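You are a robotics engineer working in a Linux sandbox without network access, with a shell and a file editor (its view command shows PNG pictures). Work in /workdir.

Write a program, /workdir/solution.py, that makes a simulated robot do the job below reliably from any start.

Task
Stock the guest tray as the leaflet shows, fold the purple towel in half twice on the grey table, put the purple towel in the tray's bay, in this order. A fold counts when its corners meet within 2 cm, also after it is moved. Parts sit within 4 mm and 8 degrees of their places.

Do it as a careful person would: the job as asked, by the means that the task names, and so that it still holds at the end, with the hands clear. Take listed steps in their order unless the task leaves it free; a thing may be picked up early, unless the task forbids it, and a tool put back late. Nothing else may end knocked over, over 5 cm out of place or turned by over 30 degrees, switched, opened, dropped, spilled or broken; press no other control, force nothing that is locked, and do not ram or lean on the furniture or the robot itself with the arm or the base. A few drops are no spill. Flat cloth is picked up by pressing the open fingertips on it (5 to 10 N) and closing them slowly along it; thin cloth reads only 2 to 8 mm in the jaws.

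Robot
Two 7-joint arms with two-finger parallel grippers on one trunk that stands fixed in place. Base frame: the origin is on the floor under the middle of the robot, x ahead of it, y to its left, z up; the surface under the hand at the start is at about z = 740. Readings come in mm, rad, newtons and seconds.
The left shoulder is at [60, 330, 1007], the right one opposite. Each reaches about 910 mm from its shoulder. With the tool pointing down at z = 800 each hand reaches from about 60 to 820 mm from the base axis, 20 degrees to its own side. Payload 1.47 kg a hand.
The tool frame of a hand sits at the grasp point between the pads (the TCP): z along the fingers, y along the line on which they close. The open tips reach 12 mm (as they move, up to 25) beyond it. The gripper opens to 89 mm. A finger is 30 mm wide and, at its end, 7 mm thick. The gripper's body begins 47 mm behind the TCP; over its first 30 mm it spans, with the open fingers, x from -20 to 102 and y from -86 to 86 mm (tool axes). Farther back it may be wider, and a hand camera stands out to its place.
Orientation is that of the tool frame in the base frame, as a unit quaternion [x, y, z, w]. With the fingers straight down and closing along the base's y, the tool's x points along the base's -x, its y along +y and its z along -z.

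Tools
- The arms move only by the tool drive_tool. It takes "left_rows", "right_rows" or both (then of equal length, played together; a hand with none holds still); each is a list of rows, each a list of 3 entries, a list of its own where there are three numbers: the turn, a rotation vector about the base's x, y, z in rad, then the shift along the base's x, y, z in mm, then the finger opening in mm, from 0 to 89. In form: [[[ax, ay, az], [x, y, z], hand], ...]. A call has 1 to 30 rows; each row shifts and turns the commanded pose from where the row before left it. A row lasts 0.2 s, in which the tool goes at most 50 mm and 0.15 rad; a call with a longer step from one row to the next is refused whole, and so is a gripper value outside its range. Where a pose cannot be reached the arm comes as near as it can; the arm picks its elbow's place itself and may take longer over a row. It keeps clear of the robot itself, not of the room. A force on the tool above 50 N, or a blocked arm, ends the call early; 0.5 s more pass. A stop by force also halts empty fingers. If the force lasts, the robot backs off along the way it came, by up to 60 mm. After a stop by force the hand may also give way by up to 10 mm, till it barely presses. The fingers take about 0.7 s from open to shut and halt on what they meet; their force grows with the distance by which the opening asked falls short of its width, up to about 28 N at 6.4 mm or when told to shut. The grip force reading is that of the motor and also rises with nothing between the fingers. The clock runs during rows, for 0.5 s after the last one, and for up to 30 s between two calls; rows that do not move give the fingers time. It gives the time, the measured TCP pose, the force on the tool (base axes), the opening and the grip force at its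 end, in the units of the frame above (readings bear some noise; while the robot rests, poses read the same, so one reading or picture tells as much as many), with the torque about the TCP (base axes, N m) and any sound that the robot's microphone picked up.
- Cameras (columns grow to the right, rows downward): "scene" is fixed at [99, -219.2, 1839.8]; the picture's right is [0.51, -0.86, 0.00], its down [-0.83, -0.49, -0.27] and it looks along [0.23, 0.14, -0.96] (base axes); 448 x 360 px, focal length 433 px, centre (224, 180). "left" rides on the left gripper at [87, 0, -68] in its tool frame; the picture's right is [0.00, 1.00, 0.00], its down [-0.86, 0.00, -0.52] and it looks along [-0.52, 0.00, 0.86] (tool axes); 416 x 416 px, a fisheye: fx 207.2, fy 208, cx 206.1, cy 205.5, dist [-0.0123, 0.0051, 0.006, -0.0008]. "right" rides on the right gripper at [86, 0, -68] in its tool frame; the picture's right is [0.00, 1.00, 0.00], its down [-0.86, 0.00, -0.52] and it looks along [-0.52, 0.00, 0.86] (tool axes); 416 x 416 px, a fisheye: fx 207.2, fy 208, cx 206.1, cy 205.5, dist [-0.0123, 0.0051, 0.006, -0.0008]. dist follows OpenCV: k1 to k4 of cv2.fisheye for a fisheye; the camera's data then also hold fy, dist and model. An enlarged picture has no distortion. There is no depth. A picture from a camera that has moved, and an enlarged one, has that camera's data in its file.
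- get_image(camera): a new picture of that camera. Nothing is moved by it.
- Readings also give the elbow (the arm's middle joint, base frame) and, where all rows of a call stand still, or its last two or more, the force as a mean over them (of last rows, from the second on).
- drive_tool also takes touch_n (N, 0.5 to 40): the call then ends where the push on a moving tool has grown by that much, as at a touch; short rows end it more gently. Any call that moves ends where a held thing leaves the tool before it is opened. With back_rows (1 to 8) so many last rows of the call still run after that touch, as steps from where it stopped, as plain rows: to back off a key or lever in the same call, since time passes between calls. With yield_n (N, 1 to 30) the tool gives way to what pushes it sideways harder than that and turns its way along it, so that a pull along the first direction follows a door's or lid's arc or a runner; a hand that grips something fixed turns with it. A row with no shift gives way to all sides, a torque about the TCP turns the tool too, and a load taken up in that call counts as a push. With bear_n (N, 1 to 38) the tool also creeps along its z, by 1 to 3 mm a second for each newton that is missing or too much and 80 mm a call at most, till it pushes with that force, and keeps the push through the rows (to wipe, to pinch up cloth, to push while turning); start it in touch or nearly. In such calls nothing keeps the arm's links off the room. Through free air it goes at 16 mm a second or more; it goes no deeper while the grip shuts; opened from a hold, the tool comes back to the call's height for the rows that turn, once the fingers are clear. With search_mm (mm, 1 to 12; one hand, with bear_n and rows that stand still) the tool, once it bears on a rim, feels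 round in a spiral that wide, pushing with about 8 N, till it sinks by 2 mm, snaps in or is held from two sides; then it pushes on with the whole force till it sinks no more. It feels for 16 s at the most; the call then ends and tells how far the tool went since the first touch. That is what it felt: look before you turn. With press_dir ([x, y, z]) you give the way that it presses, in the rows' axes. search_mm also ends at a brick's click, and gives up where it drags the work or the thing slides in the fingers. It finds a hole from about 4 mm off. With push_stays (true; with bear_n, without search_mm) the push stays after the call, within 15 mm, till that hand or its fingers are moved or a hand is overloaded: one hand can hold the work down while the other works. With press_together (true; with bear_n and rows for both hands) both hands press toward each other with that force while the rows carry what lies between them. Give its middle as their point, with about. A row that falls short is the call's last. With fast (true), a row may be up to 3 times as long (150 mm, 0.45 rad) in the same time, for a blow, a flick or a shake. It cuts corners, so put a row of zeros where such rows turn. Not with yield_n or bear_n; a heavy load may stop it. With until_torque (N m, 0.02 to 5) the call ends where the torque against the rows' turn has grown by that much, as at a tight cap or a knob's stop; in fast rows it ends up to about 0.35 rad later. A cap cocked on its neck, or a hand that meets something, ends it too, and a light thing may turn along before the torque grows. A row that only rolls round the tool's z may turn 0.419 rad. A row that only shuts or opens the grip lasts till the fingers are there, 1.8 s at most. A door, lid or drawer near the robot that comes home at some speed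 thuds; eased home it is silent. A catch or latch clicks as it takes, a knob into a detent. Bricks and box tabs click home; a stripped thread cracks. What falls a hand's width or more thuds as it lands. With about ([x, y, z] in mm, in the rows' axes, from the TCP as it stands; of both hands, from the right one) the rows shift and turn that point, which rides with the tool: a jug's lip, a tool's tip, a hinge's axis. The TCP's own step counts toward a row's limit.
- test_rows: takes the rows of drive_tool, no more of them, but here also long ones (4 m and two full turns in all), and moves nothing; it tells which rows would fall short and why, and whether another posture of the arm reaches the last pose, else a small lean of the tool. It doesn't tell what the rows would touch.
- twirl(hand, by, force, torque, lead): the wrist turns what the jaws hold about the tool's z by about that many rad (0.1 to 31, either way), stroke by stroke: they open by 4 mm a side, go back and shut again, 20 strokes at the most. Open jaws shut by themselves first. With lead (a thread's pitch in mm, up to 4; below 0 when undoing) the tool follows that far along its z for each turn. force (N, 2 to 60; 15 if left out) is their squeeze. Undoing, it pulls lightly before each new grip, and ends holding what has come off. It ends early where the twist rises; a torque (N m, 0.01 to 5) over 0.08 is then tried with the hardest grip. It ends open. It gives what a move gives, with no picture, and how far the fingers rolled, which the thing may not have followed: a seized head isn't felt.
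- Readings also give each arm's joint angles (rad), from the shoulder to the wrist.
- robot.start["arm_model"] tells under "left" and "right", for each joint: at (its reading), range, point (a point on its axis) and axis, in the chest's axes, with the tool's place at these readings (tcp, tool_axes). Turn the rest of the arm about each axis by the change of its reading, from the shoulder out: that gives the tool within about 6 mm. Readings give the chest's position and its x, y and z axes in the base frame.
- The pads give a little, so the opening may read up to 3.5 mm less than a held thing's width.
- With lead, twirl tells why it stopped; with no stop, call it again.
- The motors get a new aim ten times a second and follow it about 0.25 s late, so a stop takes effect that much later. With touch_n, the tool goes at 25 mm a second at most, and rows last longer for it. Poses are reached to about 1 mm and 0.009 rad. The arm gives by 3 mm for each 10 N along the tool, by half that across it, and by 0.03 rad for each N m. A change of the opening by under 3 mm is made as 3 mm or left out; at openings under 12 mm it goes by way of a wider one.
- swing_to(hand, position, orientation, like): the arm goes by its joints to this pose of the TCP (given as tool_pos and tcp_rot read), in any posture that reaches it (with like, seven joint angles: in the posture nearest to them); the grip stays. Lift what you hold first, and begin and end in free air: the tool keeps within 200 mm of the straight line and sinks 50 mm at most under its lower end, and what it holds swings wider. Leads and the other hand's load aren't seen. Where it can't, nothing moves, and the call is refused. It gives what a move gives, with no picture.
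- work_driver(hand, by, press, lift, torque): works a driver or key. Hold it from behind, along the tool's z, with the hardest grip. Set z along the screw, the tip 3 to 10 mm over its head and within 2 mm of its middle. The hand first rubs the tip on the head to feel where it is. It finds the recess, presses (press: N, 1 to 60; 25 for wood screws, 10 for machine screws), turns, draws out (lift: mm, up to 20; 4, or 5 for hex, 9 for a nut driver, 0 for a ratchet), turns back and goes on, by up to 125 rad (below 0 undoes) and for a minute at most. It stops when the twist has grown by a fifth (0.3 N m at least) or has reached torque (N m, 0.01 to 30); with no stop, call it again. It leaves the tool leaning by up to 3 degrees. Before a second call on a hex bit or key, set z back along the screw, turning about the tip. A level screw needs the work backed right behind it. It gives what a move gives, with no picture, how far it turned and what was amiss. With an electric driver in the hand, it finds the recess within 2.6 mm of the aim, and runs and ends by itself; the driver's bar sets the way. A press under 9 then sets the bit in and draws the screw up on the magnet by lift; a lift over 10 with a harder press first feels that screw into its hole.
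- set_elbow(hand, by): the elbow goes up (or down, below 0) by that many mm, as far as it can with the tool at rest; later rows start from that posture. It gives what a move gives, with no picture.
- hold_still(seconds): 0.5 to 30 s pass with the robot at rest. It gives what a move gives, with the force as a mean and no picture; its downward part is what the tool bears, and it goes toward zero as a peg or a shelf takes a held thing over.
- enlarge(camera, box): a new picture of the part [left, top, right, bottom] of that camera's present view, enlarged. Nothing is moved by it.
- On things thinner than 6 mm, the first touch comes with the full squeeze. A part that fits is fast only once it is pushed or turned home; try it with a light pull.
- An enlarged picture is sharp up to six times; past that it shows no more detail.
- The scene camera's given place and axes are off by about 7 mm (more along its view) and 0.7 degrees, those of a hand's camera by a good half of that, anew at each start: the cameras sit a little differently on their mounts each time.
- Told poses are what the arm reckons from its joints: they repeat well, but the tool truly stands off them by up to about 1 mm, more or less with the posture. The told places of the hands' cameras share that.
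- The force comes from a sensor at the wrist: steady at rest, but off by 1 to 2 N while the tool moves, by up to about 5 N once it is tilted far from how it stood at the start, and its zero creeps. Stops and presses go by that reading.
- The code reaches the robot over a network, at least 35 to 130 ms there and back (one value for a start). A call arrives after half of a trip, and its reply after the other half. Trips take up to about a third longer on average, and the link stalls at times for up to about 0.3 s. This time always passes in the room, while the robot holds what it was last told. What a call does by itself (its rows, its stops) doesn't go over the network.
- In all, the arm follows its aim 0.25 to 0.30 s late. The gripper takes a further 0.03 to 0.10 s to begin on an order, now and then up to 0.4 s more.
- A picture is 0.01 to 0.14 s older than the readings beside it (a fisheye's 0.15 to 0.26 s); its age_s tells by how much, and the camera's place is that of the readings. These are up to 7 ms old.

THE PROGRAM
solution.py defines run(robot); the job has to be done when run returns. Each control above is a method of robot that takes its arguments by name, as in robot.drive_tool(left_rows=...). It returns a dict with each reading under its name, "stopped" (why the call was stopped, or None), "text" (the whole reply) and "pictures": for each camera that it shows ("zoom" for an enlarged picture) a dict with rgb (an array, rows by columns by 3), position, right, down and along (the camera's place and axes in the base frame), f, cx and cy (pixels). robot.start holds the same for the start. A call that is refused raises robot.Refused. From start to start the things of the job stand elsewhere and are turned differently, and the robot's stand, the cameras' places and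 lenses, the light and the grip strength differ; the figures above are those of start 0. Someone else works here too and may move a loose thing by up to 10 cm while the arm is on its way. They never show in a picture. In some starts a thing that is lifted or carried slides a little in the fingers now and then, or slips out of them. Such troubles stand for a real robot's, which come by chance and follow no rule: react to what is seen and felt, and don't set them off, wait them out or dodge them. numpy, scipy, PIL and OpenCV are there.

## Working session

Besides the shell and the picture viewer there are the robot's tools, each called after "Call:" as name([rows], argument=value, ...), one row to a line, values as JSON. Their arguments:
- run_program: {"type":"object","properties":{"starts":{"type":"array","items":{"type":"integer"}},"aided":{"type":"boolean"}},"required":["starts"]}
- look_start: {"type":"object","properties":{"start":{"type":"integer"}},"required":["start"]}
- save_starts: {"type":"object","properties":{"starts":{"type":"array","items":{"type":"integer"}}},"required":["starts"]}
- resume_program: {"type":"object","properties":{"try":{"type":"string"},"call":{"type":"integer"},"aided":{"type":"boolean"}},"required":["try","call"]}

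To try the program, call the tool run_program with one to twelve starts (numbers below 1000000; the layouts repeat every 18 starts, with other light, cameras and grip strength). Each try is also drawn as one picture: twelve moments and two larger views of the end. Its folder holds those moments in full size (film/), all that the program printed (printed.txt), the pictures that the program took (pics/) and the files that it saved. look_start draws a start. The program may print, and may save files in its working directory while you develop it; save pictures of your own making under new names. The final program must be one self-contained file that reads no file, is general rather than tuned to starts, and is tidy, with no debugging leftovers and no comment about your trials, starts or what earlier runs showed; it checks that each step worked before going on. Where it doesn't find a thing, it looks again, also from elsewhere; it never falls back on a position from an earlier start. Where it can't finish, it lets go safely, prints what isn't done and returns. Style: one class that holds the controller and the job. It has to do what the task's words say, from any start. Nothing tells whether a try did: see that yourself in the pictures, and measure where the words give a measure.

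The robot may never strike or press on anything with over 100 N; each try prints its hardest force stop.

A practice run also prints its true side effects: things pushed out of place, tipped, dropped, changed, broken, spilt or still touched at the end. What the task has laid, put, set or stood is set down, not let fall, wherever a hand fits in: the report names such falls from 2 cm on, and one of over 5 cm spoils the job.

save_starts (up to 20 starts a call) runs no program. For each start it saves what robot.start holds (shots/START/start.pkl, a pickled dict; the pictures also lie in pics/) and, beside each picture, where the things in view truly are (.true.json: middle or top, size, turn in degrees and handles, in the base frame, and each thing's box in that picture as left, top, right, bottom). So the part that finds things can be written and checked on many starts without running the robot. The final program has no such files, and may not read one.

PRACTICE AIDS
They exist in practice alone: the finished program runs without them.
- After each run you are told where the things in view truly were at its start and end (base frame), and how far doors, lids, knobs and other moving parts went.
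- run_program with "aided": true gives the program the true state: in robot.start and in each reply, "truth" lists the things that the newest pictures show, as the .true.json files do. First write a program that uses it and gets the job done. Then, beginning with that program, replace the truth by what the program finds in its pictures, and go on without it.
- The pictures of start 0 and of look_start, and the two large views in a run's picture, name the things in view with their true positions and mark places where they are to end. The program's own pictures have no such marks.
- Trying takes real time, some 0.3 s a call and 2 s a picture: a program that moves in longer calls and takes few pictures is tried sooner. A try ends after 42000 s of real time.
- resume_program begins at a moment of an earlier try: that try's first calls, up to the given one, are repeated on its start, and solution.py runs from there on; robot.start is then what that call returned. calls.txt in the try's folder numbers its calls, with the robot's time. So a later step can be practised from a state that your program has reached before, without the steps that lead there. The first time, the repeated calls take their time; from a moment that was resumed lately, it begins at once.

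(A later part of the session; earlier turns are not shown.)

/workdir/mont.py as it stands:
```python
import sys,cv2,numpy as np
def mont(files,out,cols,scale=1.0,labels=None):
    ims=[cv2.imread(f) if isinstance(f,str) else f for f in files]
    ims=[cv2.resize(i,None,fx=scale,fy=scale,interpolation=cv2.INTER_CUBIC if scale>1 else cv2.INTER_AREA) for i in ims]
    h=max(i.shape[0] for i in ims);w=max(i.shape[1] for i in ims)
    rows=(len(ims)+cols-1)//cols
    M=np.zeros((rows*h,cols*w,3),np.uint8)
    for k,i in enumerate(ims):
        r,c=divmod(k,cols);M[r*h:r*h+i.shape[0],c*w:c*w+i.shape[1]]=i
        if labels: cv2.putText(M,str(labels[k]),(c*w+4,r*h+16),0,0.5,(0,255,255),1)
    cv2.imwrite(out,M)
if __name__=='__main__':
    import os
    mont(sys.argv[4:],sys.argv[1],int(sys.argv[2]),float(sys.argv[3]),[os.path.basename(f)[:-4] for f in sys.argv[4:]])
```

```bash
cd /workdir; ls; wc -l src/*.py; cat src/a_geometry.py src/b_models.py
```

```text
dev
mont.py
pics
runs
shots
show.sh
solution.py
src
start0
v
  122 src/a_geometry.py
   60 src/b_models.py
  192 src/c_vision.py
  184 src/d_find.py
  179 src/d_plan.py
  737 total
"""Stock the guest tray, fold the purple towel twice and lay it in the tray's bay.

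Lengths are in mm and angles in rad. A pose is a 4x4 matrix. Everything is found with the hand
cameras, by fitting the outlines of simple solid models to the edges in their pictures.
"""
from functools import lru_cache
from itertools import product
from types import SimpleNamespace

import cv2
import numpy as np
from scipy import fft, ndimage
from scipy.spatial.transform import Rotation

TABLE = 740.0
UP = np.array([0.0, 0.0, 1.0])
HANDS = ("left", "right")


# ---------------------------------------------------------------------------------------- geometry

def unit(vector):
    vector = np.asarray(vector, float)
    return vector / (np.linalg.norm(vector, axis=-1, keepdims=True) + 1e-12)


def wrap(angle):
    return (angle + np.pi) % (2 * np.pi) - np.pi


def heading(vector):
    return np.arctan2(vector[1], vector[0])


def turn(vector):
    return Rotation.from_rotvec(vector).as_matrix()


def turn_between(first, second):
    """The rotation vector, in base axes, that takes one pose's orientation to another's."""
    return Rotation.from_matrix(second[:3, :3] @ first[:3, :3].T).as_rotvec()


def frame(position=(0, 0, 0), rotation=np.eye(3)):
    pose = np.eye(4)
    pose[:3, :3], pose[:3, 3] = rotation, position
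    return pose


def shifted(pose, shift):
    return frame(pose[:3, 3] + shift, pose[:3, :3])


def inverse(pose):
    return frame(-pose[:3, 3] @ pose[:3, :3], pose[:3, :3].T)


def outward(pose, points):
    """Points given in a pose's frame, as seen from outside it."""
    return np.asarray(points) @ pose[:3, :3].T + pose[:3, 3]


def inward(pose, points):
    return (np.asarray(points) - pose[:3, 3]) @ pose[:3, :3]


def block(x, y, z, radius=0):
    """An upright box with rounded corners, from its spans: middle, half sizes and radius."""
    spans = np.array([x, y, z], float)
    return np.r_[spans.mean(1), np.ptp(spans, axis=1) / 2, radius]


def distance(blocks, points):
    """Signed distance from points to the nearest of some blocks."""
    out = np.abs(points[..., None, :] - blocks[:, :3]) - blocks[:, 3:6]
    radius = blocks[:, 6]
    x, y, z = out[..., 0] + radius, out[..., 1] + radius, out[..., 2]
    side = np.hypot(np.maximum(x, 0), np.maximum(y, 0)) + np.minimum(np.maximum(x, y), 0) - radius
    return (np.hypot(np.maximum(side, 0), np.maximum(z, 0)) + np.minimum(np.maximum(side, z), 0)).min(-1)


def rim(length, width, z, radius=0, x=0, y=0):
    """The corners of a level rectangle with rounded corners."""
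    angles = np.linspace(0, np.pi / 2, 7 if radius else 1)
    points = []
    for quarter, (sx, sy) in enumerate(((1, 1), (-1, 1), (-1, -1), (1, -1))):
        for angle in angles + quarter * np.pi / 2:
            points.append([x + sx * (length / 2 - radius) + radius * np.cos(angle),
                           y + sy * (width / 2 - radius) + radius * np.sin(angle), z])
    return np.array(points)


def circle(radius, z, x=0, y=0):
    return rim(2 * radius, 2 * radius, z, radius, x, y)


def along(corners, spacing):
    """Evenly spaced points on a closed polygon, and its direction at each."""
    steps = np.roll(corners, -1, 0) - corners
    lengths = np.linalg.norm(steps, axis=1)
    ends = np.cumsum(lengths)
    places = np.arange(spacing / 2, ends[-1], spacing)
    side = np.searchsorted(ends, places)
    directions = unit(steps[side])
    return corners[side] + directions * (places - ends[side] + lengths[side])[:, None], directions


def fingertip(opening):
    """How far the fingertips reach beyond the TCP."""
    return float(np.interp(opening, [0, 15, 28, 44, 56, 70, 89], [24.6, 25.2, 25.1, 23.7, 22, 18.8, 12.5]))


def gripper_blocks(opening):
    """The gripper, its camera and the wrist, in the tool frame."""
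    tip, gap = fingertip(opening), opening / 2
    blocks = [block((-20, 37), (-52, 52), (-150, -47), 15), block((30, 102), (-26, 26), (-112, -47)),
              block((-53, -30), (-25, 25), (-115, -75)), block((-52, 52), (-52, 52), (-290, -140), 50)]
    for side in (-1, 1):
        for wide, thick, near, far in ((15, 8, 0, 10), (15, 12, 10, 30), (16, 20, 30, 40), (19, 30, 40, 52),
                                       (19, 41, 52, 85)):
            blocks.append(block((-wide, wide), (side * gap, side * (gap + thick)), (tip - far, tip - near)))
    return np.array(blocks)


# ------------------------------------------------------------------------------------------ models

def make_shape(blocks, hulls=(), lines=(), spacing=3.0, halo=1.5, **more):
    """Blocks give the bulk, hulls the silhouette and lines the edges that show from above."""
    blocks = np.array(blocks)
    return SimpleNamespace(blocks=blocks, hulls=[np.concatenate(hull) for hull in hulls], lines=list(lines),
                           half=(np.abs(blocks[:, :3]) + blocks[:, 3:6]).max(0), spacing=spacing, halo=halo, **more)


def make_thing(name, pose):
    return SimpleNamespace(name=name, shape=SHAPES[name], pose=pose, support=0.0, seen=0, rating=0.0)


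BOTTLES = ("yellow", "pink", "green")
FLAT = ("dish", "rack", "soap")
PARTS = (*FLAT, *BOTTLES, "mug")
GROUNDS = ("board", "towel", "tray")
SURE = 0.3
RINGS = ((87.5, 101.9), (123.1, 61.8), (51.9, 61.8))
SLATS = (-30, -10, 10, 30)
# Hue, its tolerance (both in degrees) and the least saturation, in Lab colours with the table as grey.
COLOURS = {"yellow": (89, 10, 0.45), "pink": (16, 22, 0.2), "green": (136, 20, 0.25), "mug": (-90, 22, 0.1),
           "soap": (69, 8, 0.39), "board": (70, 12, 0.18), "towel": (-48, 16, 0.22)}
SHAPES = {
    "fingers": make_shape(
        [block((0, 1), (0, 1), (-99, -98))], spacing=1.5,
        hulls=[[rim(28.8, 6.5, 11.7, 0, -1.1, 49.05 * side), rim(28.8, 9, -12, 0, -1.1, 50.3 * side)] for side in (-1, 1)]),
    "tray": make_shape(
        [block((-145, 145), (-125, 125), (0, 7)), block((30, 145), (-125, 125), (0, 24.5)),
         block((-145, -139), (-125, 125), (0, 24.5)), block((-145, 30), (119, 125), (0, 24.5)),
         block((-145, 30), (-125, -119), (0, 24.5))], halo=-1,
        lines=[circle(radius, 25.25, *ring) for ring in RINGS for radius in (20.7, 15.5)]
        + [circle(26.7, 24.6, 87.5, -5.4), rim(90.5, 60.3, 25, 0, 87.5, -85.7), rim(115, 173, 25, 0, 87.5, 38.3)]),
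    "board": make_shape([block((-150, 150), (-85, 85), (0, 9))], lines=[rim(300, 170, 9)], spacing=6.0, halo=-1),
    "leaflet": make_shape([block((0.5 * z - 3, 200), (-250, 250), (z, z + 30)) for z in range(0, 270, 30)]),
    "towel": make_shape([block((-173, 173), (-123, 123), (0, 6))], halo=-9),
    "dish": make_shape(
        [block((-42.5, 42.5), (-28, 28), (-9, -6), 8)]
        + [block((-37, 37), (25.4 * side, 28 * side), (-9, 9)) for side in (-1, 1)]
        + [block((39.9 * side, 42.5 * side), (-23, 23), (-9, 9)) for side in (-1, 1)],
        hulls=[[rim(85, 56, 8.6, 8), rim(84, 55, -8, 8)]], lines=[rim(85, 56, 8.6, 8), rim(79.8, 50.8, 9, 6)]),
    "rack": make_shape(
        [block((x - 5, x + 5), (-22, 22), (0, 4.5)) for x in SLATS]
        + [block((-35, 35), (y - 3, y + 3), (-4.5, 0)) for y in (-15, 15)],
        lines=[rim(9.6, 43.8, 4.5, x=x) for x in SLATS]),
    "soap": make_shape(
        [block((-31, 31), (-20, 20), (-7, 7), 8), block((-25, 25), (-14, 14), (-13, 13), 3)],
        hulls=[[rim(45 + 17 * np.cos(a), 23 + 17 * np.cos(a), side * (5 + 8 * np.sin(a)), 0.1 + 8.5 * np.cos(a))
                for a in np.linspace(0, np.pi / 2, 5) for side in (-1, 1)]]),
    "mug": make_shape(
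        [block((-28.3, 28.3), (-28.3, 28.3), (20, 41), 28.3), block((-25, 25), (-25, 25), (-41, 20), 25)],
        hulls=[[circle(28.6, 41), circle(25, -41)]], lines=[circle(28.6, 41), circle(25.5, 41)]),
    **dict.fromkeys(BOTTLES, make_shape(
        [block((-14, 14), (-14, 14), (-41, 22), 14), block((-10, 10), (-10, 10), (22, 41), 10)],
        hulls=[[circle(13, -41), circle(14, -38), circle(14, 21), circle(10.4, 26)],
               [circle(10.3, 27), circle(10.3, 40.6)]],
        lines=[circle(10.3, 40.6)], spacing=2.0)),
}
```

```bash
cd /workdir; cat src/c_vision.py src/d_find.py
```

```text
# ------------------------------------------------------------------------------------------ vision

def eye_pose(view):
    return view.tool @ view.camera.correction @ view.mount


def project(view, points):
    """Pixel places of points; those behind the camera land far outside the picture."""
    x, y, z = np.moveaxis(inward(eye_pose(view), points), -1, 0)
    if view.fisheye is None:
        scale = 1 / np.maximum(z, 1e-3)
    else:
        off = np.hypot(x, y) + 1e-9
        angle = np.minimum(np.arctan2(off, z), 1.6)
        square, (k1, k2, k3, k4) = angle * angle, view.fisheye
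        scale = angle * (1 + square * (k1 + square * (k2 + square * (k3 + square * k4)))) / off
    return np.stack([x * scale, y * scale], -1) * view.focal + view.centre


def sample(image, pixels):
    places = np.clip(pixels - 0.5, -9, 999).astype(np.float32)
    return cv2.remap(image, places, None, cv2.INTER_LINEAR)


def make_view(picture, camera, tool, opening):
    """A picture with its camera, in Lab colours, and the part of it that shows the room."""
    axes = Rotation.from_matrix(np.array([picture[name] for name in ("right", "down", "along")]).T).as_matrix()
    view = SimpleNamespace(mount=inverse(tool) @ frame(picture["position"], axes), camera=camera, tool=tool,
                           focal=np.array([picture["f"], picture.get("fy", picture["f"])]),
                           centre=np.array([picture["cx"], picture["cy"]]),
                           fisheye=np.array(picture["dist"]) if picture.get("model") else None)
    rgb = cv2.GaussianBlur(np.asarray(picture["rgb"], np.float32), (0, 0), 0.7)
    rows, columns = np.indices(rgb.shape[:2])
    room = np.ones(rgb.shape[:2], np.uint8)
    if view.fisheye is not None:
        room[np.hypot(columns - view.centre[0], rows - view.centre[1]) > 1.07 * view.focal[0]] = 0
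        room[rows > view.centre[1] + 0.6 * view.focal[1]] = 0
    for solid in gripper_blocks(opening)[4:]:
        corners = solid[:3] + (solid[3:6] + 1) * (np.indices((2, 2, 2)).reshape(3, -1).T * 2 - 1)
        pixels = np.clip(project(view, outward(tool, corners)), -9999, 9999)
        cv2.fillConvexPoly(room, cv2.convexHull(pixels.astype(np.int32)), 0)
    view.room = cv2.erode(room, np.ones((5, 5), np.uint8), borderValue=0).astype(np.float32)
    if camera.grey is None:
        camera.grey = table_grey(view, rgb)
    view.rgb = rgb * (0.55 / camera.grey)
    view.lab = cv2.cvtColor(np.clip(view.rgb * 0.75, 0, 1), cv2.COLOR_RGB2Lab)
    view.colours = {}
    return view


def table_grey(view, rgb):
    """The colour of the grey table in a wide picture: the commonest of its pale colours."""
    ground = ground_grid(eye_pose(view)[:2, 3], 260, 5, TABLE)
    pixels = project(view, ground)
    colours = sample(rgb, pixels)[sample(view.room, pixels) > 0.5]
    pale = colours[(np.ptp(colours, axis=1) < 0.27 * colours.max(1)) & (colours.max(1) > 60)]
    pale = pale[pale.sum(1) >= np.percentile(pale.sum(1), 35)]
    return np.median(pale, 0).astype(np.float32)


def ground_grid(middle, reach, cell, z):
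    """A level grid of points; x grows with the column and y with the row."""
    x, y = np.meshgrid(*(at + np.arange(-far, far + cell / 2, cell) for at, far in zip(middle, np.ones(2) * reach)))
    return np.stack([x, y, np.full_like(x, z, float)], -1)


def outline(shape, eye):
    """Points and directions of the edges that a shape shows to an eye in its own frame."""
    loops = [line for line in shape.lines if eye[2] > line[0, 2] + 5]
    for hull in shape.hulls:
        rays = hull - eye
        ahead = unit(rays.mean(0))
        right = unit(np.cross(ahead, [0.31, 0.55, 0.13]))
        flat = rays @ np.c_[right, np.cross(ahead, right)] / np.maximum(rays @ ahead, 1)[:, None]
        loops.append(hull[cv2.convexHull(flat.astype(np.float32), returnPoints=False)[:, 0]])
    points, directions = zip(*(along(loop, shape.spacing) for loop in loops))
    return np.concatenate(points), np.concatenate(directions)


def in_sight(view, points, thing, others):
    """Which points on a thing are hidden neither by the gripper, nor by itself or others."""
    seen = sample(view.room, project(view, points)[None])[0] > 0.5
    eye = eye_pose(view)[:3, 3]
    rays = points[:, None] + unit(eye - points)[:, None] * np.r_[2.5, 5, 8:130:7][:, None]
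    for other in [thing] + [other for other in others if other is not thing]:
        local = inward(other.pose, rays[seen])
        near = (np.abs(local) < other.shape.half + 3).all(-1)
        hidden = np.zeros(near.shape, bool)
        hidden[near] = distance(other.shape.blocks, local[near]) < (-0.7 if other is thing else other.shape.halo)
        seen[seen] = ~hidden.any(1)
    return seen


def match_edges(view, thing, others, reach):
    """For each visible point of a thing's outline, the likeliest edge within reach in a picture.

    Gives the points, the growth of their image offset per mm, that offset and the edge's clearness.
    """
    points, directions = outline(thing.shape, inward(thing.pose, eye_pose(view)[:3, 3]))
    points, directions = outward(thing.pose, points), directions @ thing.pose[:3, :3].T
    seen = in_sight(view, points, thing, others)
    if seen.sum() < 8:
        return None
    points, directions = points[seen], directions[seen]
    pixels = project(view, points)
    slopes = project(view, points[:, None] + np.eye(3)) - pixels[:, None]
    tangents = unit(np.einsum("ni,nij->nj", directions, slopes))
    normals = tangents[:, ::-1] * [-1, 1]
    growth = np.einsum("nij,nj->ni", slopes, normals)
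    span = max(2.0, reach * np.median(np.linalg.norm(growth, axis=1)))
    steps = np.arange(-np.ceil(span) - 2, np.ceil(span) + 3)
    strips = [sample(view.lab, (pixels + side * tangents)[:, None] + normals[:, None] * steps[:, None])
              for side in (-1.5, 0, 1.5)]
    across = np.linalg.norm(np.gradient(sum(strips) / 3, axis=1), axis=2)
    lengthwise = np.linalg.norm(strips[2] - strips[0], axis=2) / 3
    before, middle, after = across[:, :-2], across[:, 1:-1], across[:, 2:]
    strength = np.maximum(middle - 1.5 * lengthwise[:, 1:-1], 0) ** 2
    clearness = strength / (strength + 0.8 ** 2) * ((middle >= before) & (middle > after))
    best = np.argmax(clearness * middle ** 0.3 * np.exp(-2 * (steps[1:-1] / span) ** 2), axis=1)
    before, middle, after, clearness = (v[np.arange(len(best)), best] for v in (before, middle, after, clearness))
    offset = steps[1:-1][best] + np.clip((after - before) / (2 * (2 * middle - before - after) + 1e-6), -1, 1)
    return points, growth, offset, clearness


def fit(things, views, others=(), reaches=(5, 3, 2, 1.2, 1), doubt=(9, 9, 5, 0.1, 0.1, 0.3), axes=np.eye(3),
        camera=None):
    """Move things until their outlines lie on the edges in the views, and rate each by its support.

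    doubt tells how far shift and turn, in the given axes, may depart from the first guess. With a
    camera, the place of that camera on its hand is found too.
    """
    size = 6 * len(things) + 6
    stiffness = np.diag(1 / np.r_[np.tile(doubt, len(things)), np.ones(6)] ** 2)
    frames = np.kron(np.eye(size // 3), axes)
    stiffness = frames @ stiffness @ frames.T
    if camera:
        stiffness[-6:, -6:] = camera.stiffness
    gone = np.zeros(size)
    for reach in reaches:
        equations, offsets, weights, spans = [], [], [], []
        for index, thing in enumerate(things):
            support = count = 0
            for view in views:
                matches = match_edges(view, thing, others, reach)
                if matches is None:
                    continue
                points, growth, offset, clearness = matches
                scale = np.linalg.norm(growth, axis=1)
                noise = np.hypot(0.4, 0.2 * scale)
                rows = np.zeros((len(points), size))
                rows[:, 6 * index:6 * index + 6] = np.c_[growth, np.cross(points - thing.pose[:3, 3], growth)]
                if view.camera is camera:
                    local = growth @ view.tool[:3, :3]
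                    rows[:, -6:] = -np.c_[local, np.cross(inward(view.tool, points), local)]
                equations.append(rows / noise[:, None])
                offsets.append(offset / noise)
                weights.append(clearness / 6)
                spans.append(np.maximum(1, reach * scale / noise / 3))
                support += np.sum(clearness * np.exp(-(offset / noise / 2.5) ** 2))
                count += len(points)
            thing.support, thing.seen = support / (count + 15), count
        if not equations:
            return None
        equations, offsets, weights, spans = map(np.concatenate, (equations, offsets, weights, spans))
        step = np.zeros(size)
        for tighten in (2, 1, 1, 1):
            weighted = equations.T * (weights / (1 + ((equations @ step - offsets) / spans / tighten) ** 2))
            firmness = weighted @ equations + stiffness
            step = np.linalg.solve(firmness, weighted @ offsets - stiffness @ gone)
        gone += step
        for thing, move in zip(things, step.reshape(-1, 6)):
            thing.pose = frame(thing.pose[:3, 3] + move[:3], turn(move[3:]) @ thing.pose[:3, :3])
        if camera:
            camera.correction = frame(step[-6:-3], turn(step[-3:])) @ camera.correction
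    return firmness[-6:, -6:]


def calibrate_on_fingers(views):
    """Find a camera's place from its open fingers, which alone stay dark in all its wide pictures."""
    view = SimpleNamespace(**vars(views[0]))
    camera = view.camera
    lightness = np.minimum(np.max([each.lab[..., 0] for each in views], 0), 30)
    view.lab, view.room = np.dstack([lightness] * 3), np.ones_like(view.room)
    fingers = make_thing("fingers", view.tool)
    camera.stiffness = np.diag(1 / np.array([6, 4, 6, 0.002, 0.002, 0.003]) ** 2)
    firmness = fit([fingers], [view], reaches=(14, 10, 7, 5, 3, 2, 1), doubt=[1e-4] * 3 + [1e-6] * 3, camera=camera)
    if fingers.support > 0.35:
        camera.stiffness = 4 * firmness
    else:
        camera.correction = np.eye(4)


def colour_map(view, name):
    """How much each pixel has the colour of a thing, from 0 to 1."""
    if name not in view.colours:
        hue, tolerance, saturation = COLOURS[name]
        light, a, b = np.moveaxis(view.lab, -1, 0)
        off = np.abs(wrap(np.arctan2(b, a) - np.radians(hue))) / np.radians(tolerance)
        vivid = np.hypot(a, b) / (light + 16) / saturation
        share = np.clip(2.5 - 2 * off, 0, 1) * np.clip(5 * vivid - 4.5, 0, 1) * (light > 4)
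        view.colours[name] = share.astype(np.float32)
    return view.colours[name]


def mosaic(views, name, ground):
    """How much the points of a grid have the colour of a thing, as a mean over views."""
    total, count = 0, 0.2
    for view in views:
        pixels = project(view, ground)
        room = sample(view.room, pixels)
        total, count = total + room * sample(colour_map(view, name), pixels), count + room
    return total / count


def peaks(scores, count, apart):
    """Layer, row and column of the best few separate maxima in a stack of score maps."""
    best, found = scores.max(0), []
    for _ in range(count):
        row, column = np.unravel_index(best.argmax(), best.shape)
        found.append((scores[:, row, column].argmax(), row, column))
        best[max(row - apart, 0):row + apart + 1, max(column - apart, 0):column + apart + 1] = -9
    return found


def spectra(stencils, shape):
    """Fourier transforms that slide centred stencils over a map of some shape."""
    half = stencils.shape[1] // 2
    padded = np.zeros((len(stencils), *(fft.next_fast_len(side + half + 1) for side in shape)), np.complex64)
    padded[:, :2 * half + 1, :2 * half + 1] = stencils
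    return fft.fft2(np.roll(padded, (-half, -half), (1, 2))).conj()


def slide(transforms, field):
    spectrum = fft.fft2(field.astype(np.complex64), transforms.shape[1:])
    return np.array([fft.ifft2(spectrum * each)[:len(field), :field.shape[1]].real for each in transforms])


def outline_scores(points, directions, views, ground, yaws):
    """How well a level outline, at each yaw and place of a grid, meets edges that run its way."""
    cell = ground[0, 1, 0] - ground[0, 0, 0]
    size = int(np.linalg.norm(points[:, :2], axis=1).max() / cell) + 2
    stencils = np.zeros((len(yaws), 2 * size + 1, 2 * size + 1), np.complex64)
    for stencil, spin in zip(stencils, np.exp(1j * yaws)):
        places = (points[:, 0] + 1j * points[:, 1]) * spin / cell + size * (1 + 1j)
        normals = 1j * (directions[:, 0] + 1j * directions[:, 1]) * spin
        np.add.at(stencil, (np.rint(places.imag).astype(int), np.rint(places.real).astype(int)), normals ** 2)
    transforms = spectra(stencils / len(points), ground.shape[:2])
    scores, cover = np.zeros((len(yaws), *ground.shape[:2]), np.float32), 0.7
    for view in views:
        pixels = project(view, ground)
        weight = sample(view.room, pixels) * np.clip(2.2 * unit(eye_pose(view)[:3, 3] - ground)[..., 2] - 0.9, 0, 1)
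        down, across = np.gradient(sample(view.lab, pixels), axis=(0, 1))
        field = ((across + 1j * down) ** 2).sum(2)
        field = ndimage.gaussian_filter(field / (np.abs(field) + 1.2 ** 2) * weight, 0.7)
        for score, match in zip(scores, slide(transforms, field)):
            score += 0.25 * match + 0.75 * cv2.dilate(match, np.ones((5, 5), np.uint8))
        cover = cover + ndimage.uniform_filter(weight, size)
    return scores / cover.astype(np.float32)


def outline_guesses(name, views, zone):
    """Level poses within a zone at which the outline of a flat thing shows."""
    shape = SHAPES[name]
    points, directions = outline(shape, np.array([0, 0, 5000.0]))
    top = 5 if name == "soap" else points[:, 2].max()
    middle = (points.max(0) + points.min(0)) * [0.5, 0.5, 0] + UP * top
    large = name in ("tray", "board")
    yaws = np.radians(np.arange(0, 360 if name == "tray" else 180, 3 if large else 6))
    ground = ground_grid(*zone, 3 if large else 2, TABLE + top + (0 if large else shape.half[2] + 7))
    scores = outline_scores(points - middle, directions, views, ground, yaws)
    if name in COLOURS:
        scores *= 0.2 + ndimage.uniform_filter(mosaic(views, name, ground), int(shape.half[1] / 2))
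    return [frame(ground[row, column], turn(UP * yaws[layer])) @ frame(-middle)
            for layer, row, column in peaks(scores, 3, 10)]


def colour_guesses(name, views, zone):
    """Standing and lying poses within a zone that would fill a round thing with its colour."""
    radius = SHAPES[name].half[0]
    standing = np.mean([mosaic(views, name, ground_grid(*zone, 2, TABLE + z)) for z in (25, 45, 65, 85)], 0)
    ground = ground_grid(*zone, 2, TABLE + 4 + radius)
    flat = mosaic(views, name, ground)
    guesses = [frame([*ground[row, column, :2], TABLE + 48])
               for _, row, column in peaks(cv2.GaussianBlur(standing, (0, 0), radius / 4)[None], 2, 12)
               if standing[row, column] > 0.25]
    yaws = np.radians(np.arange(0, 180, 7.5))
    stencils = np.array([(np.abs(ground_grid((0, 0), 50, 2, 0) @ turn(UP * yaw)) < [41, radius, 1]).all(2)
                         for yaw in yaws])
    scores = slide(spectra(stencils / stencils.sum((1, 2), keepdims=True), flat.shape), flat)
    for layer, row, column in peaks(scores, 2, 25):
        if scores[layer, row, column] > 0.3:
            guesses += [frame(ground[row, column], turn(UP * yaws[layer]) @ turn([0, way * np.pi / 2, 0]))
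                        for way in (-1, 1)]
    return guesses


def colour_share(thing, views, others):
    """The share of a thing's visible outside that has its colour."""
    hits = count = 0
    for view in views:
        points, _ = outline(thing.shape, inward(thing.pose, eye_pose(view)[:3, 3]))
        points = outward(thing.pose, points)
        points = points[in_sight(view, points, thing, others)]
        if len(points):
            inside = project(view, 0.75 * points + 0.25 * thing.pose[:3, 3])
            hits, count = hits + sample(colour_map(view, thing.name), inside[None]).sum(), count + len(points)
    return hits / (count + 5)


def rating(thing, views, others):
    """How well a fitted thing agrees with the views; above SURE it is taken to be there."""
    if thing.name not in COLOURS:
        return thing.support
    return thing.support * min(1, colour_share(thing, views, others) / 0.6)


def refit(name, pose, views, others, reaches=(7, 5, 3, 2, 1.2), **options):
    """A thing fitted to the views from a first guess, with its rating."""
    thing, others = make_thing(name, pose), [other for other in others if other.name != name]
    options.setdefault("doubt", (9, 9, 0.01, 1e-4, 1e-4, 0.3) if name in GROUNDS else (9, 9, 5, 0.1, 0.1, 0.3))
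    fit([thing], views, others, reaches, **options)
    thing.rating = rating(thing, views, others)
    return thing


def refit_leaning(name, pose, views, others):
    """Like refit, but a flat part is tried both level and leaning each way, as over a board's edge."""
    best = refit(name, pose, views, others)
    if name in FLAT and best.pose[2, 2] > 0.8:
        level = frame(best.pose[:3, 3], turn(UP * heading(best.pose[:3, 0])))
        tries = [refit(name, level @ frame(UP * -2, turn(lean)), views, others)
                 for lean in ([0.22, 0, 0], [-0.22, 0, 0], [0, 0.22, 0], [0, -0.22, 0])]
        tries.append(refit(name, level, views, others, doubt=(9, 9, 5, 0.002, 0.002, 0.3)))
        best = max([best] + tries, key=lambda thing: thing.rating * (1.06 if thing is tries[-1] else 1))
    return best


def find(name, views, zone, others):
    """A thing as found within a zone (middle and reach), or None."""
    guesses = (colour_guesses if name in (*BOTTLES, "mug") else outline_guesses)(name, views, zone)
    best = max((refit(name, guess, views, others) for guess in guesses), key=lambda thing: thing.rating, default=None)
    if best and name in FLAT:
        best = refit_leaning(name, best.pose, views, others)
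    return best if best and best.rating > SURE else None


def find_leaflet(views):
    """The leaflet, from the straight line of its foot behind the other things."""
    points = np.outer(np.arange(-210, 211, 4), [0, 1, 0])
    ground, yaws = ground_grid((660, -100), (110, 480), 2, TABLE + 2), np.radians(np.arange(-20, 21, 1.0))
    scores = outline_scores(points, unit(np.gradient(points, axis=0)), views, ground, yaws)
    layer, row, column = peaks(scores, 1, 1)[0]
    return make_thing("leaflet", frame([*ground[row, column, :2], TABLE], turn(UP * yaws[layer])))


def find_towel(views, height):
    """The towel's corners (near left, near right, far right, far left) and how fully it fills them."""
    ground = ground_grid((450, -100), (300, 560), 2, TABLE + height)
    purple = cv2.morphologyEx((mosaic(views, "towel", ground) > 0.4).astype(np.uint8), cv2.MORPH_OPEN, np.ones((3, 3)))
    joined = cv2.morphologyEx(purple, cv2.MORPH_CLOSE, np.ones((23, 23)))
    borders, _ = cv2.findContours(joined, cv2.RETR_EXTERNAL, cv2.CHAIN_APPROX_NONE)
    border = max(borders, key=cv2.contourArea, default=None)
    if border is None or cv2.contourArea(border) < 1500:
        return None
    points = ground[border[:, 0, 1], border[:, 0, 0]]
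    yaw = wrap(4 * np.radians(cv2.minAreaRect(border)[2])) / 4
    diagonals = np.array([[-1, 1, 0], [-1, -1, 0], [1, -1, 0], [1, 1, 0]]) @ turn(UP * yaw).T
    corners = points[(points @ diagonals.T).argmax(0)] + 1.5 * diagonals
    ahead = unit(corners[2] + corners[3] - corners[0] - corners[1])
    towel = make_thing("towel", frame([*corners.mean(0)[:2], TABLE], turn(UP * heading(ahead))))
    towel.corners, towel.border = corners, points
    towel.size = np.ptp(inward(towel.pose, points), axis=0)[:2] + 2
    towel.rating = 4 * cv2.contourArea(border) / np.prod(towel.size)
    return towel
```

```bash
cd /workdir; cat src/d_plan.py; cat dev/ds.py; cat dev/t1.py dev/t2.py
```

```text
# ---------------------------------------------------------------------------------------- planning

SHOULDERS = {"left": np.array([60.0, 330, 1007]), "right": np.array([60.0, -330, 1007])}
PARKING = {"left": (350, 480, 1000), "right": (350, -480, 1000)}
# Where the tools stand, and where their cameras stand out to, while the table is looked over.
SURVEY = {"left": ((400, 330, -90), (363, 400, 0), (363, 230, 0), (363, 60, 0), (400, 140, 90), (400, 350, 90)),
          "right": ((440, -150, 90), (430, -340, 90), (400, -400, 0), (430, -480, -90), (430, -300, -90),
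                    (450, -100, -90))}
PARTS_ZONE = ((410, 240), (230, 400))
TRAY_ZONE = ((430, -400), (260, 340))
# How far below its top a flat part is gripped.
GRIP_DEPTH = {"dish": 10, "rack": 5.5, "soap": 16}


def pointing_down(position, camera_heading, lean=(0, 0, 0)):
    return frame(position, turn(lean) @ turn(UP * camera_heading) @ np.diag([1.0, -1, -1]))


def bearing(hand, position):
    return heading(position - SHOULDERS[hand])


def posture(hand, pose):
    """A tool's lean, and its swivel, which is 0 when the camera points away from the shoulder."""
    axis = pose[:3, 2]
    lean = unit(np.cross(axis, UP)) * np.arccos(np.clip(-axis[2], -1, 1))
    return lean, wrap(heading(turn(-lean) @ pose[:3, 0]) - bearing(hand, pose[:3, 3]))


def glide(hand, start, end, count):
    """Poses on a straight line, turning the way round that the wrist allows."""
    (lean, swivel), (last_lean, last_swivel) = posture(hand, start), posture(hand, end)
    poses = []
    for share in np.linspace(0, 1, count + 1)[1:]:
        position = start[:3, 3] + share * (end - start)[:3, 3]
        poses.append(pointing_down(position, bearing(hand, position) + swivel + share * (last_swivel - swivel),
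                                   lean + share * (last_lean - lean)))
    return poses


def backed(pose, by):
    return pose @ frame(UP * -by)


def strain(hand, pose):
    """How awkward a tool pose is for an arm; infinite if it is plainly out of reach."""
    lean, swivel = posture(hand, pose)
    wrist = backed(pose, 250)[:3, 3] - SHOULDERS[hand]
    reach = np.hypot(*wrist[:2])
    if abs(swivel) > 2.75 or reach > 690 or np.linalg.norm(lean) > 1.3:
        return np.inf
    leaning_in = max(0, pose[:2, 2] @ wrist[:2] / reach)
    return ((swivel / 2.4) ** 4 + 3 * np.linalg.norm(lean) + (max(0, reach - 620) / 50) ** 2
            + leaning_in * max(0, 450 - reach) / 25)


def surface_points(blocks, spacing):
    points = []
    for solid in blocks:
        for z in np.linspace(-solid[5], solid[5], int(2 * solid[5] / spacing) + 2):
            points.append(along(rim(*2 * solid[3:5], solid[2] + z, solid[6], *solid[:2]), spacing / 2)[0])
    return np.concatenate(points)


@lru_cache(None)
def gripper_points(opening):
    blocks = gripper_blocks(opening)
    return np.concatenate([surface_points(blocks[:4], 36), surface_points(blocks[4:], 16)])


def gaps(points, things):
    """The distance from each point to the nearest thing, as far as it is under 50 mm."""
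    nearest = np.full(len(points), 50.0)
    for thing in things:
        local = inward(thing.pose, points)
        near = (np.abs(local) < thing.shape.half + 50).all(1)
        nearest[near] = np.minimum(nearest[near], distance(thing.shape.blocks, local[near]))
    return nearest


def crowding(pose, opening, things):
    """How little room the gripper has at a pose; infinite if it would touch something."""
    local = gripper_points(round(opening))
    points, allowance = outward(pose, local), 5 * (local[:, 2] < -20)
    floor = np.minimum(points[:, 2] - TABLE, gaps(points, [thing for thing in things if thing.name in GROUNDS]))
    side = (gaps(points, [thing for thing in things if thing.name not in GROUNDS]) - allowance / 2).min()
    if (floor - allowance).min() < 1 or side < 1.5:
        return np.inf
    return 4 * max(0, 1 - side / 14) ** 2


def grip(point, closing, approach, width, depth):
    """The tool pose whose closed fingers reach a depth past a point, and the width that they meet."""
    rotation = np.c_[np.cross(closing, approach), closing, approach]
    return frame(point + approach * (depth - fingertip(width)), rotation), width


def grips(thing):
    """Ways to take a part as it lies."""
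    pose, half, found = thing.pose, thing.shape.half, []
    if thing.name in FLAT:
        top = outward(pose, UP * half[2])
        for axis, way, aside in product((1, 0), (1, -1), (0, 9, -9)):
            if half[axis] < 38:
                found.append(grip(top + aside * pose[:3, 1 - axis], way * pose[:3, axis], -pose[:3, 2],
                                  2 * half[axis], GRIP_DEPTH[thing.name]))
    elif pose[2, 2] > 0.7:
        point = outward(pose, UP * (26 if thing.name == "mug" else 14))
        for yaw, pitch in product(np.radians(np.arange(0, 360, 15)), (0, 0.4, -0.4)):
            closing = unit(np.cross(pose[:3, 2], turn(UP * yaw)[0]))
            found.append(grip(point, closing, turn(closing * pitch) @ -pose[:3, 2], 2 * half[0], 11))
    else:
        closing = unit(np.cross(UP, pose[:3, 2]))
        for pitch, way in product((0.35, 0.6, 0.8, 1.0, 1.2), (1, -1)):
            depth = (min(half[0] - 3.5, 18) - 15 * np.sin(pitch)) / np.cos(pitch)
            found.append(grip(outward(pose, UP * 8), way * closing, turn(closing * pitch) @ -UP, 2 * half[0], depth))
    return found


def turns_of(name, pose):
    """The poses that a part's symmetry makes the same as a given one."""
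    return [pose @ frame(rotation=turn(UP * yaw)) for yaw in np.radians(np.arange(0, 360, 180 if name in FLAT else 15))]


def misfit(name, pose, goal):
    """How far a part is from a goal, sideways, in height and in angle, its symmetry set aside."""
    error = (pose - goal)[:3, 3]
    angle = np.arccos(min(1, pose[:3, 2] @ goal[:3, 2]))
    if name in FLAT:
        angle = max(angle, np.arccos(min(1, abs(pose[:3, 0] @ goal[:3, 0]))))
    return np.hypot(*error[:2]), abs(error[2]), angle


def free_spots(name, things):
    """Standing poses for a part on level, clear ground that both hands reach, the best first."""
    half = SHAPES[name].half
    under = circle(np.hypot(*half[:2]) + 8, TABLE + 3)
    standing = [thing for thing in things if thing.name not in (name, "board", "towel")]
    spots = []
    for x, y in product(range(330, 481, 15), range(-120, 261, 15)):
        height, softness = 0, 0
        for ground in (thing for thing in things if thing.name in ("board", "towel")):
            inside = (np.abs(inward(ground.pose, under + [x, y, 0])) < ground.shape.half).all(1)
            if inside.any():
                level = inside.all() and height == 0
                height, softness = ground.shape.half[2] if level else np.nan, ground.name == "towel"
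        room = gaps(under + [x, y, 12], standing).min()
        reach = max(np.hypot(x - shoulder[0], y - shoulder[1]) for shoulder in SHOULDERS.values())
        if np.isfinite(height) and room > 22 and reach < 660:
            cost = 2 * softness + (50 - room) / 12 + np.hypot(x - 390, y - 60) / 120
            spots.append((cost, frame([x, y, TABLE + height + half[2]])))
    return [pose for _, pose in sorted(spots, key=lambda spot: spot[0])]


def transfers(hand, thing, goals, others):
    """Ways for a hand to bring a part to one of some goals, the best first."""
    takes = []
    for take, width in grips(thing):
        cost = strain(hand, take) + 0.08 * abs(inward(take, thing.pose[:3, 3])[0]) * (thing.name in FLAT)
        if np.isfinite(cost):
            cost, slack = min((cost + crowding(take, width + slack, others) + (16 - slack) / 6, slack)
                              for slack in (16, 10))
        if np.isfinite(cost):
            takes.append((cost, take, width, min(89, width + slack)))
    plans = []
    for cost, take, width, opening in sorted(takes, key=lambda entry: entry[0])[:10]:
        hold, options = inverse(take) @ thing.pose, []
        for goal in sorted(goals, key=lambda goal: strain(hand, goal @ inverse(hold)))[:16]:
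            put = goal @ inverse(hold)
            total = cost + strain(hand, put) + 0.15 * abs(posture(hand, put)[1] - posture(hand, take)[1])
            if np.isfinite(total):
                total += crowding(put, width + 8, [other for other in others if other.name not in FLAT[:2]])
            if np.isfinite(total):
                options.append(SimpleNamespace(cost=total, hand=hand, take=take, put=put, goal=goal, hold=hold,
                                               width=width, opening=opening))
        plans += sorted(options, key=lambda plan: plan.cost)[:2]
    return sorted(plans, key=lambda plan: plan.cost)
import pickle,glob,sys,os,time
sys.path.insert(0,'/workdir')
from mont import mont
for f in sorted(glob.glob('/workdir/src/[a-d]_*.py')): exec(compile(open(f).read(),f,'exec'))
np.set_printoptions(precision=2,suppress=True,linewidth=170)
def load(path):
    if isinstance(path,int): path=glob.glob('/workdir/runs/01[89]_start%d'%(path+18))[0]
    L=pickle.load(open(path+'/log.pkl','rb')); C={h:SimpleNamespace(correction=np.eye(4),grey=None) for h in HANDS}; V=[]; T={}
    for p in L:
        h=p['cam']; q,R,o=p[h+'_T']; v=make_view(p,C[h],frame(q,R),o); v.tag=p['tag']; v.hand=h; V.append(v)
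        for t in p['truth'] or []: T.setdefault(t['name'],t)
    return V,C,T
def draw(v,things=(),s=1,others=(),col=(255,0,0)):
    im=np.clip(v.rgb*255,0,255).astype('u1'); im[v.room<0.5]//=2; im=cv2.resize(im,None,fx=s,fy=s,interpolation=cv2.INTER_CUBIC)
    for t in things:
        P,_=outline(t.shape,inward(t.pose,eye_pose(v)[:3,3])); P=outward(t.pose,P); P=P[in_sight(v,P,t,others)]
        for u in project(v,P)*s:
            if 0<=u[0]<im.shape[1]-1 and 0<=u[1]<im.shape[0]-1: im[int(u[1]),int(u[0])]=col
    return im[...,::-1].copy()
def show(ims,cols,s=1,labels=None): mont(ims,'/workdir/v/a.png',cols,s,labels)
def measure(lines,S,reach=1.2,tags=None,names=None):
    """per loop: shift x,y,z and growth in x,y"""
    for k,line in enumerate(lines):
        A=[];B=[];Wt=[]; c=(line.max(0)+line.min(0))/2; h=np.ptp(line,axis=0)/2+1e-6
        for th,W in S:
            t=SimpleNamespace(shape=SimpleNamespace(**{**vars(th.shape),'lines':[line],'hulls':[]}),pose=th.pose)
            for v in W:
                if tags and v.tag not in tags: continue
                m=match_edges(v,t,(),reach)
                if m is None: continue
                P,g,o,w=m; P=(inward(th.pose,P)-c)/h; g=g@th.pose[:3,:3]; n=np.hypot(0.4,0.2*np.linalg.norm(g,axis=1))
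                A.append(np.c_[g,g[:,:2]*P[:,:2]]/n[:,None]); B.append(o/n); Wt.append(w)
        A,B,Wt=map(np.concatenate,(A,B,Wt)); x=np.zeros(5)
        for i in range(12):
            w=Wt/(1+(A@x-B)**2); x=np.linalg.solve((A.T*w)@A+np.eye(5),(A.T*w)@B)
        print(k,'centre',c+x[:3],'size',2*(h[:2]+x[3:]),'was',c,2*h[:2],'support %.2f'%w.mean())
NAMES={'dish':'white soap dish','rack':'bamboo soap rack','soap':'orange guest soap','mug':'blue tooth mug','green':'green guest bottle','pink':'pink guest bottle','yellow':'yellow guest bottle'}
def loadc(n):
    V,C,T=load(n)
    for h in HANDS: calibrate_on_fingers([v for v in V if v.hand==h and v.fisheye is not None])
    return V,C,T
exec(open('/workdir/dev/ds.py').read())
cv2.setNumThreads(1)
for n in map(int,sys.argv[1:]):
    V,C,T=loadc(n); t0=time.time(); W=[v for v in V if v.tag=='L']; F={}; s='%2d '%n
    t=find('tray',[v for v in V if v.tag=='over'],((430,-400),(260,340))); tt=T['bamboo guest tray']; s+='tray %.2f %.1f |'%(t.rating,np.linalg.norm(t.pose[:2,3]-tt['centre'][:2]))
    for k in ('mug','yellow','pink','green','soap','dish','rack','board'):
        F[k]=find(k,W,((410,260),(230,380)),list(F.values()))
    ths=list(F.values()); fit(ths[:-1],W,ths,reaches=(2,1.5,1),camera=C['left'],doubt=(9,9,5,.1,.1,.3))
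    for k,t in F.items():
        tt=T[NAMES.get(k,'toiletries board')]; e=t.pose[:3,3]-tt['centre']+UP*4*(k=='board'); ti=np.degrees(np.arccos(t.pose[2,2]))-tt['tilt']
        s+=' %s %.2f %.0f,%.0f,%.0f%s'%(k[:2],t.rating,np.linalg.norm(e[:2]),e[2],ti,'!!' if np.linalg.norm(e)>3.5 or abs(ti)>5 else '')
    print(s,'t%.0f'%(time.time()-t0),flush=True)
exec(open('/workdir/dev/ds.py').read())
cv2.setNumThreads(1)
for n in map(int,sys.argv[1:]):
    V,C,T=loadc(n); W=[v for v in V if v.tag=='L']; F={}; A=[v for v in V if v.fisheye is not None]
    F['tray']=find('tray',[v for v in V if v.tag=='over'],TRAY_ZONE,[]); F['leaflet']=l=find_leaflet(A); F['towel']=t=find_towel(A,6)
    s='%2d leaf %s %.0f towel %s %.2f err %.0f'%(n,(l.pose[:2,3]-T['guest tray leaflet']['centre'][:2]+[96.5,0]).round(),np.degrees(heading(l.pose[:3,0])),t.size.round(),t.rating,np.abs(t.corners-T['purple towel']['own_corners'])[:,:2].max())
    for k in ('mug','yellow','pink','green','soap','dish','rack','board'): F[k]=find(k,W,PARTS_ZONE,list(F.values()))
    pickle.dump({k:v.pose for k,v in F.items()},open('/workdir/dev/world%d.pkl'%n,'wb'))
    for k in FLAT:
        tt=T[NAMES[k]]; s+=' %s %.0f,%.0f'%(k,F[k].pose[2,3]-tt['centre'][2],np.degrees(np.arccos(F[k].pose[2,2]))-tt['tilt'])
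    s+=' | false:'
    for k in PARTS:
        O=[t for m,t in F.items() if m!=k]; g=(colour_guesses if k not in FLAT else outline_guesses)(k,A,((430,-320),(230,280))); s+=' %.2f'%max([0]+[refit(k,x,A,O).rating for x in g])
    print(s,flush=True)
```

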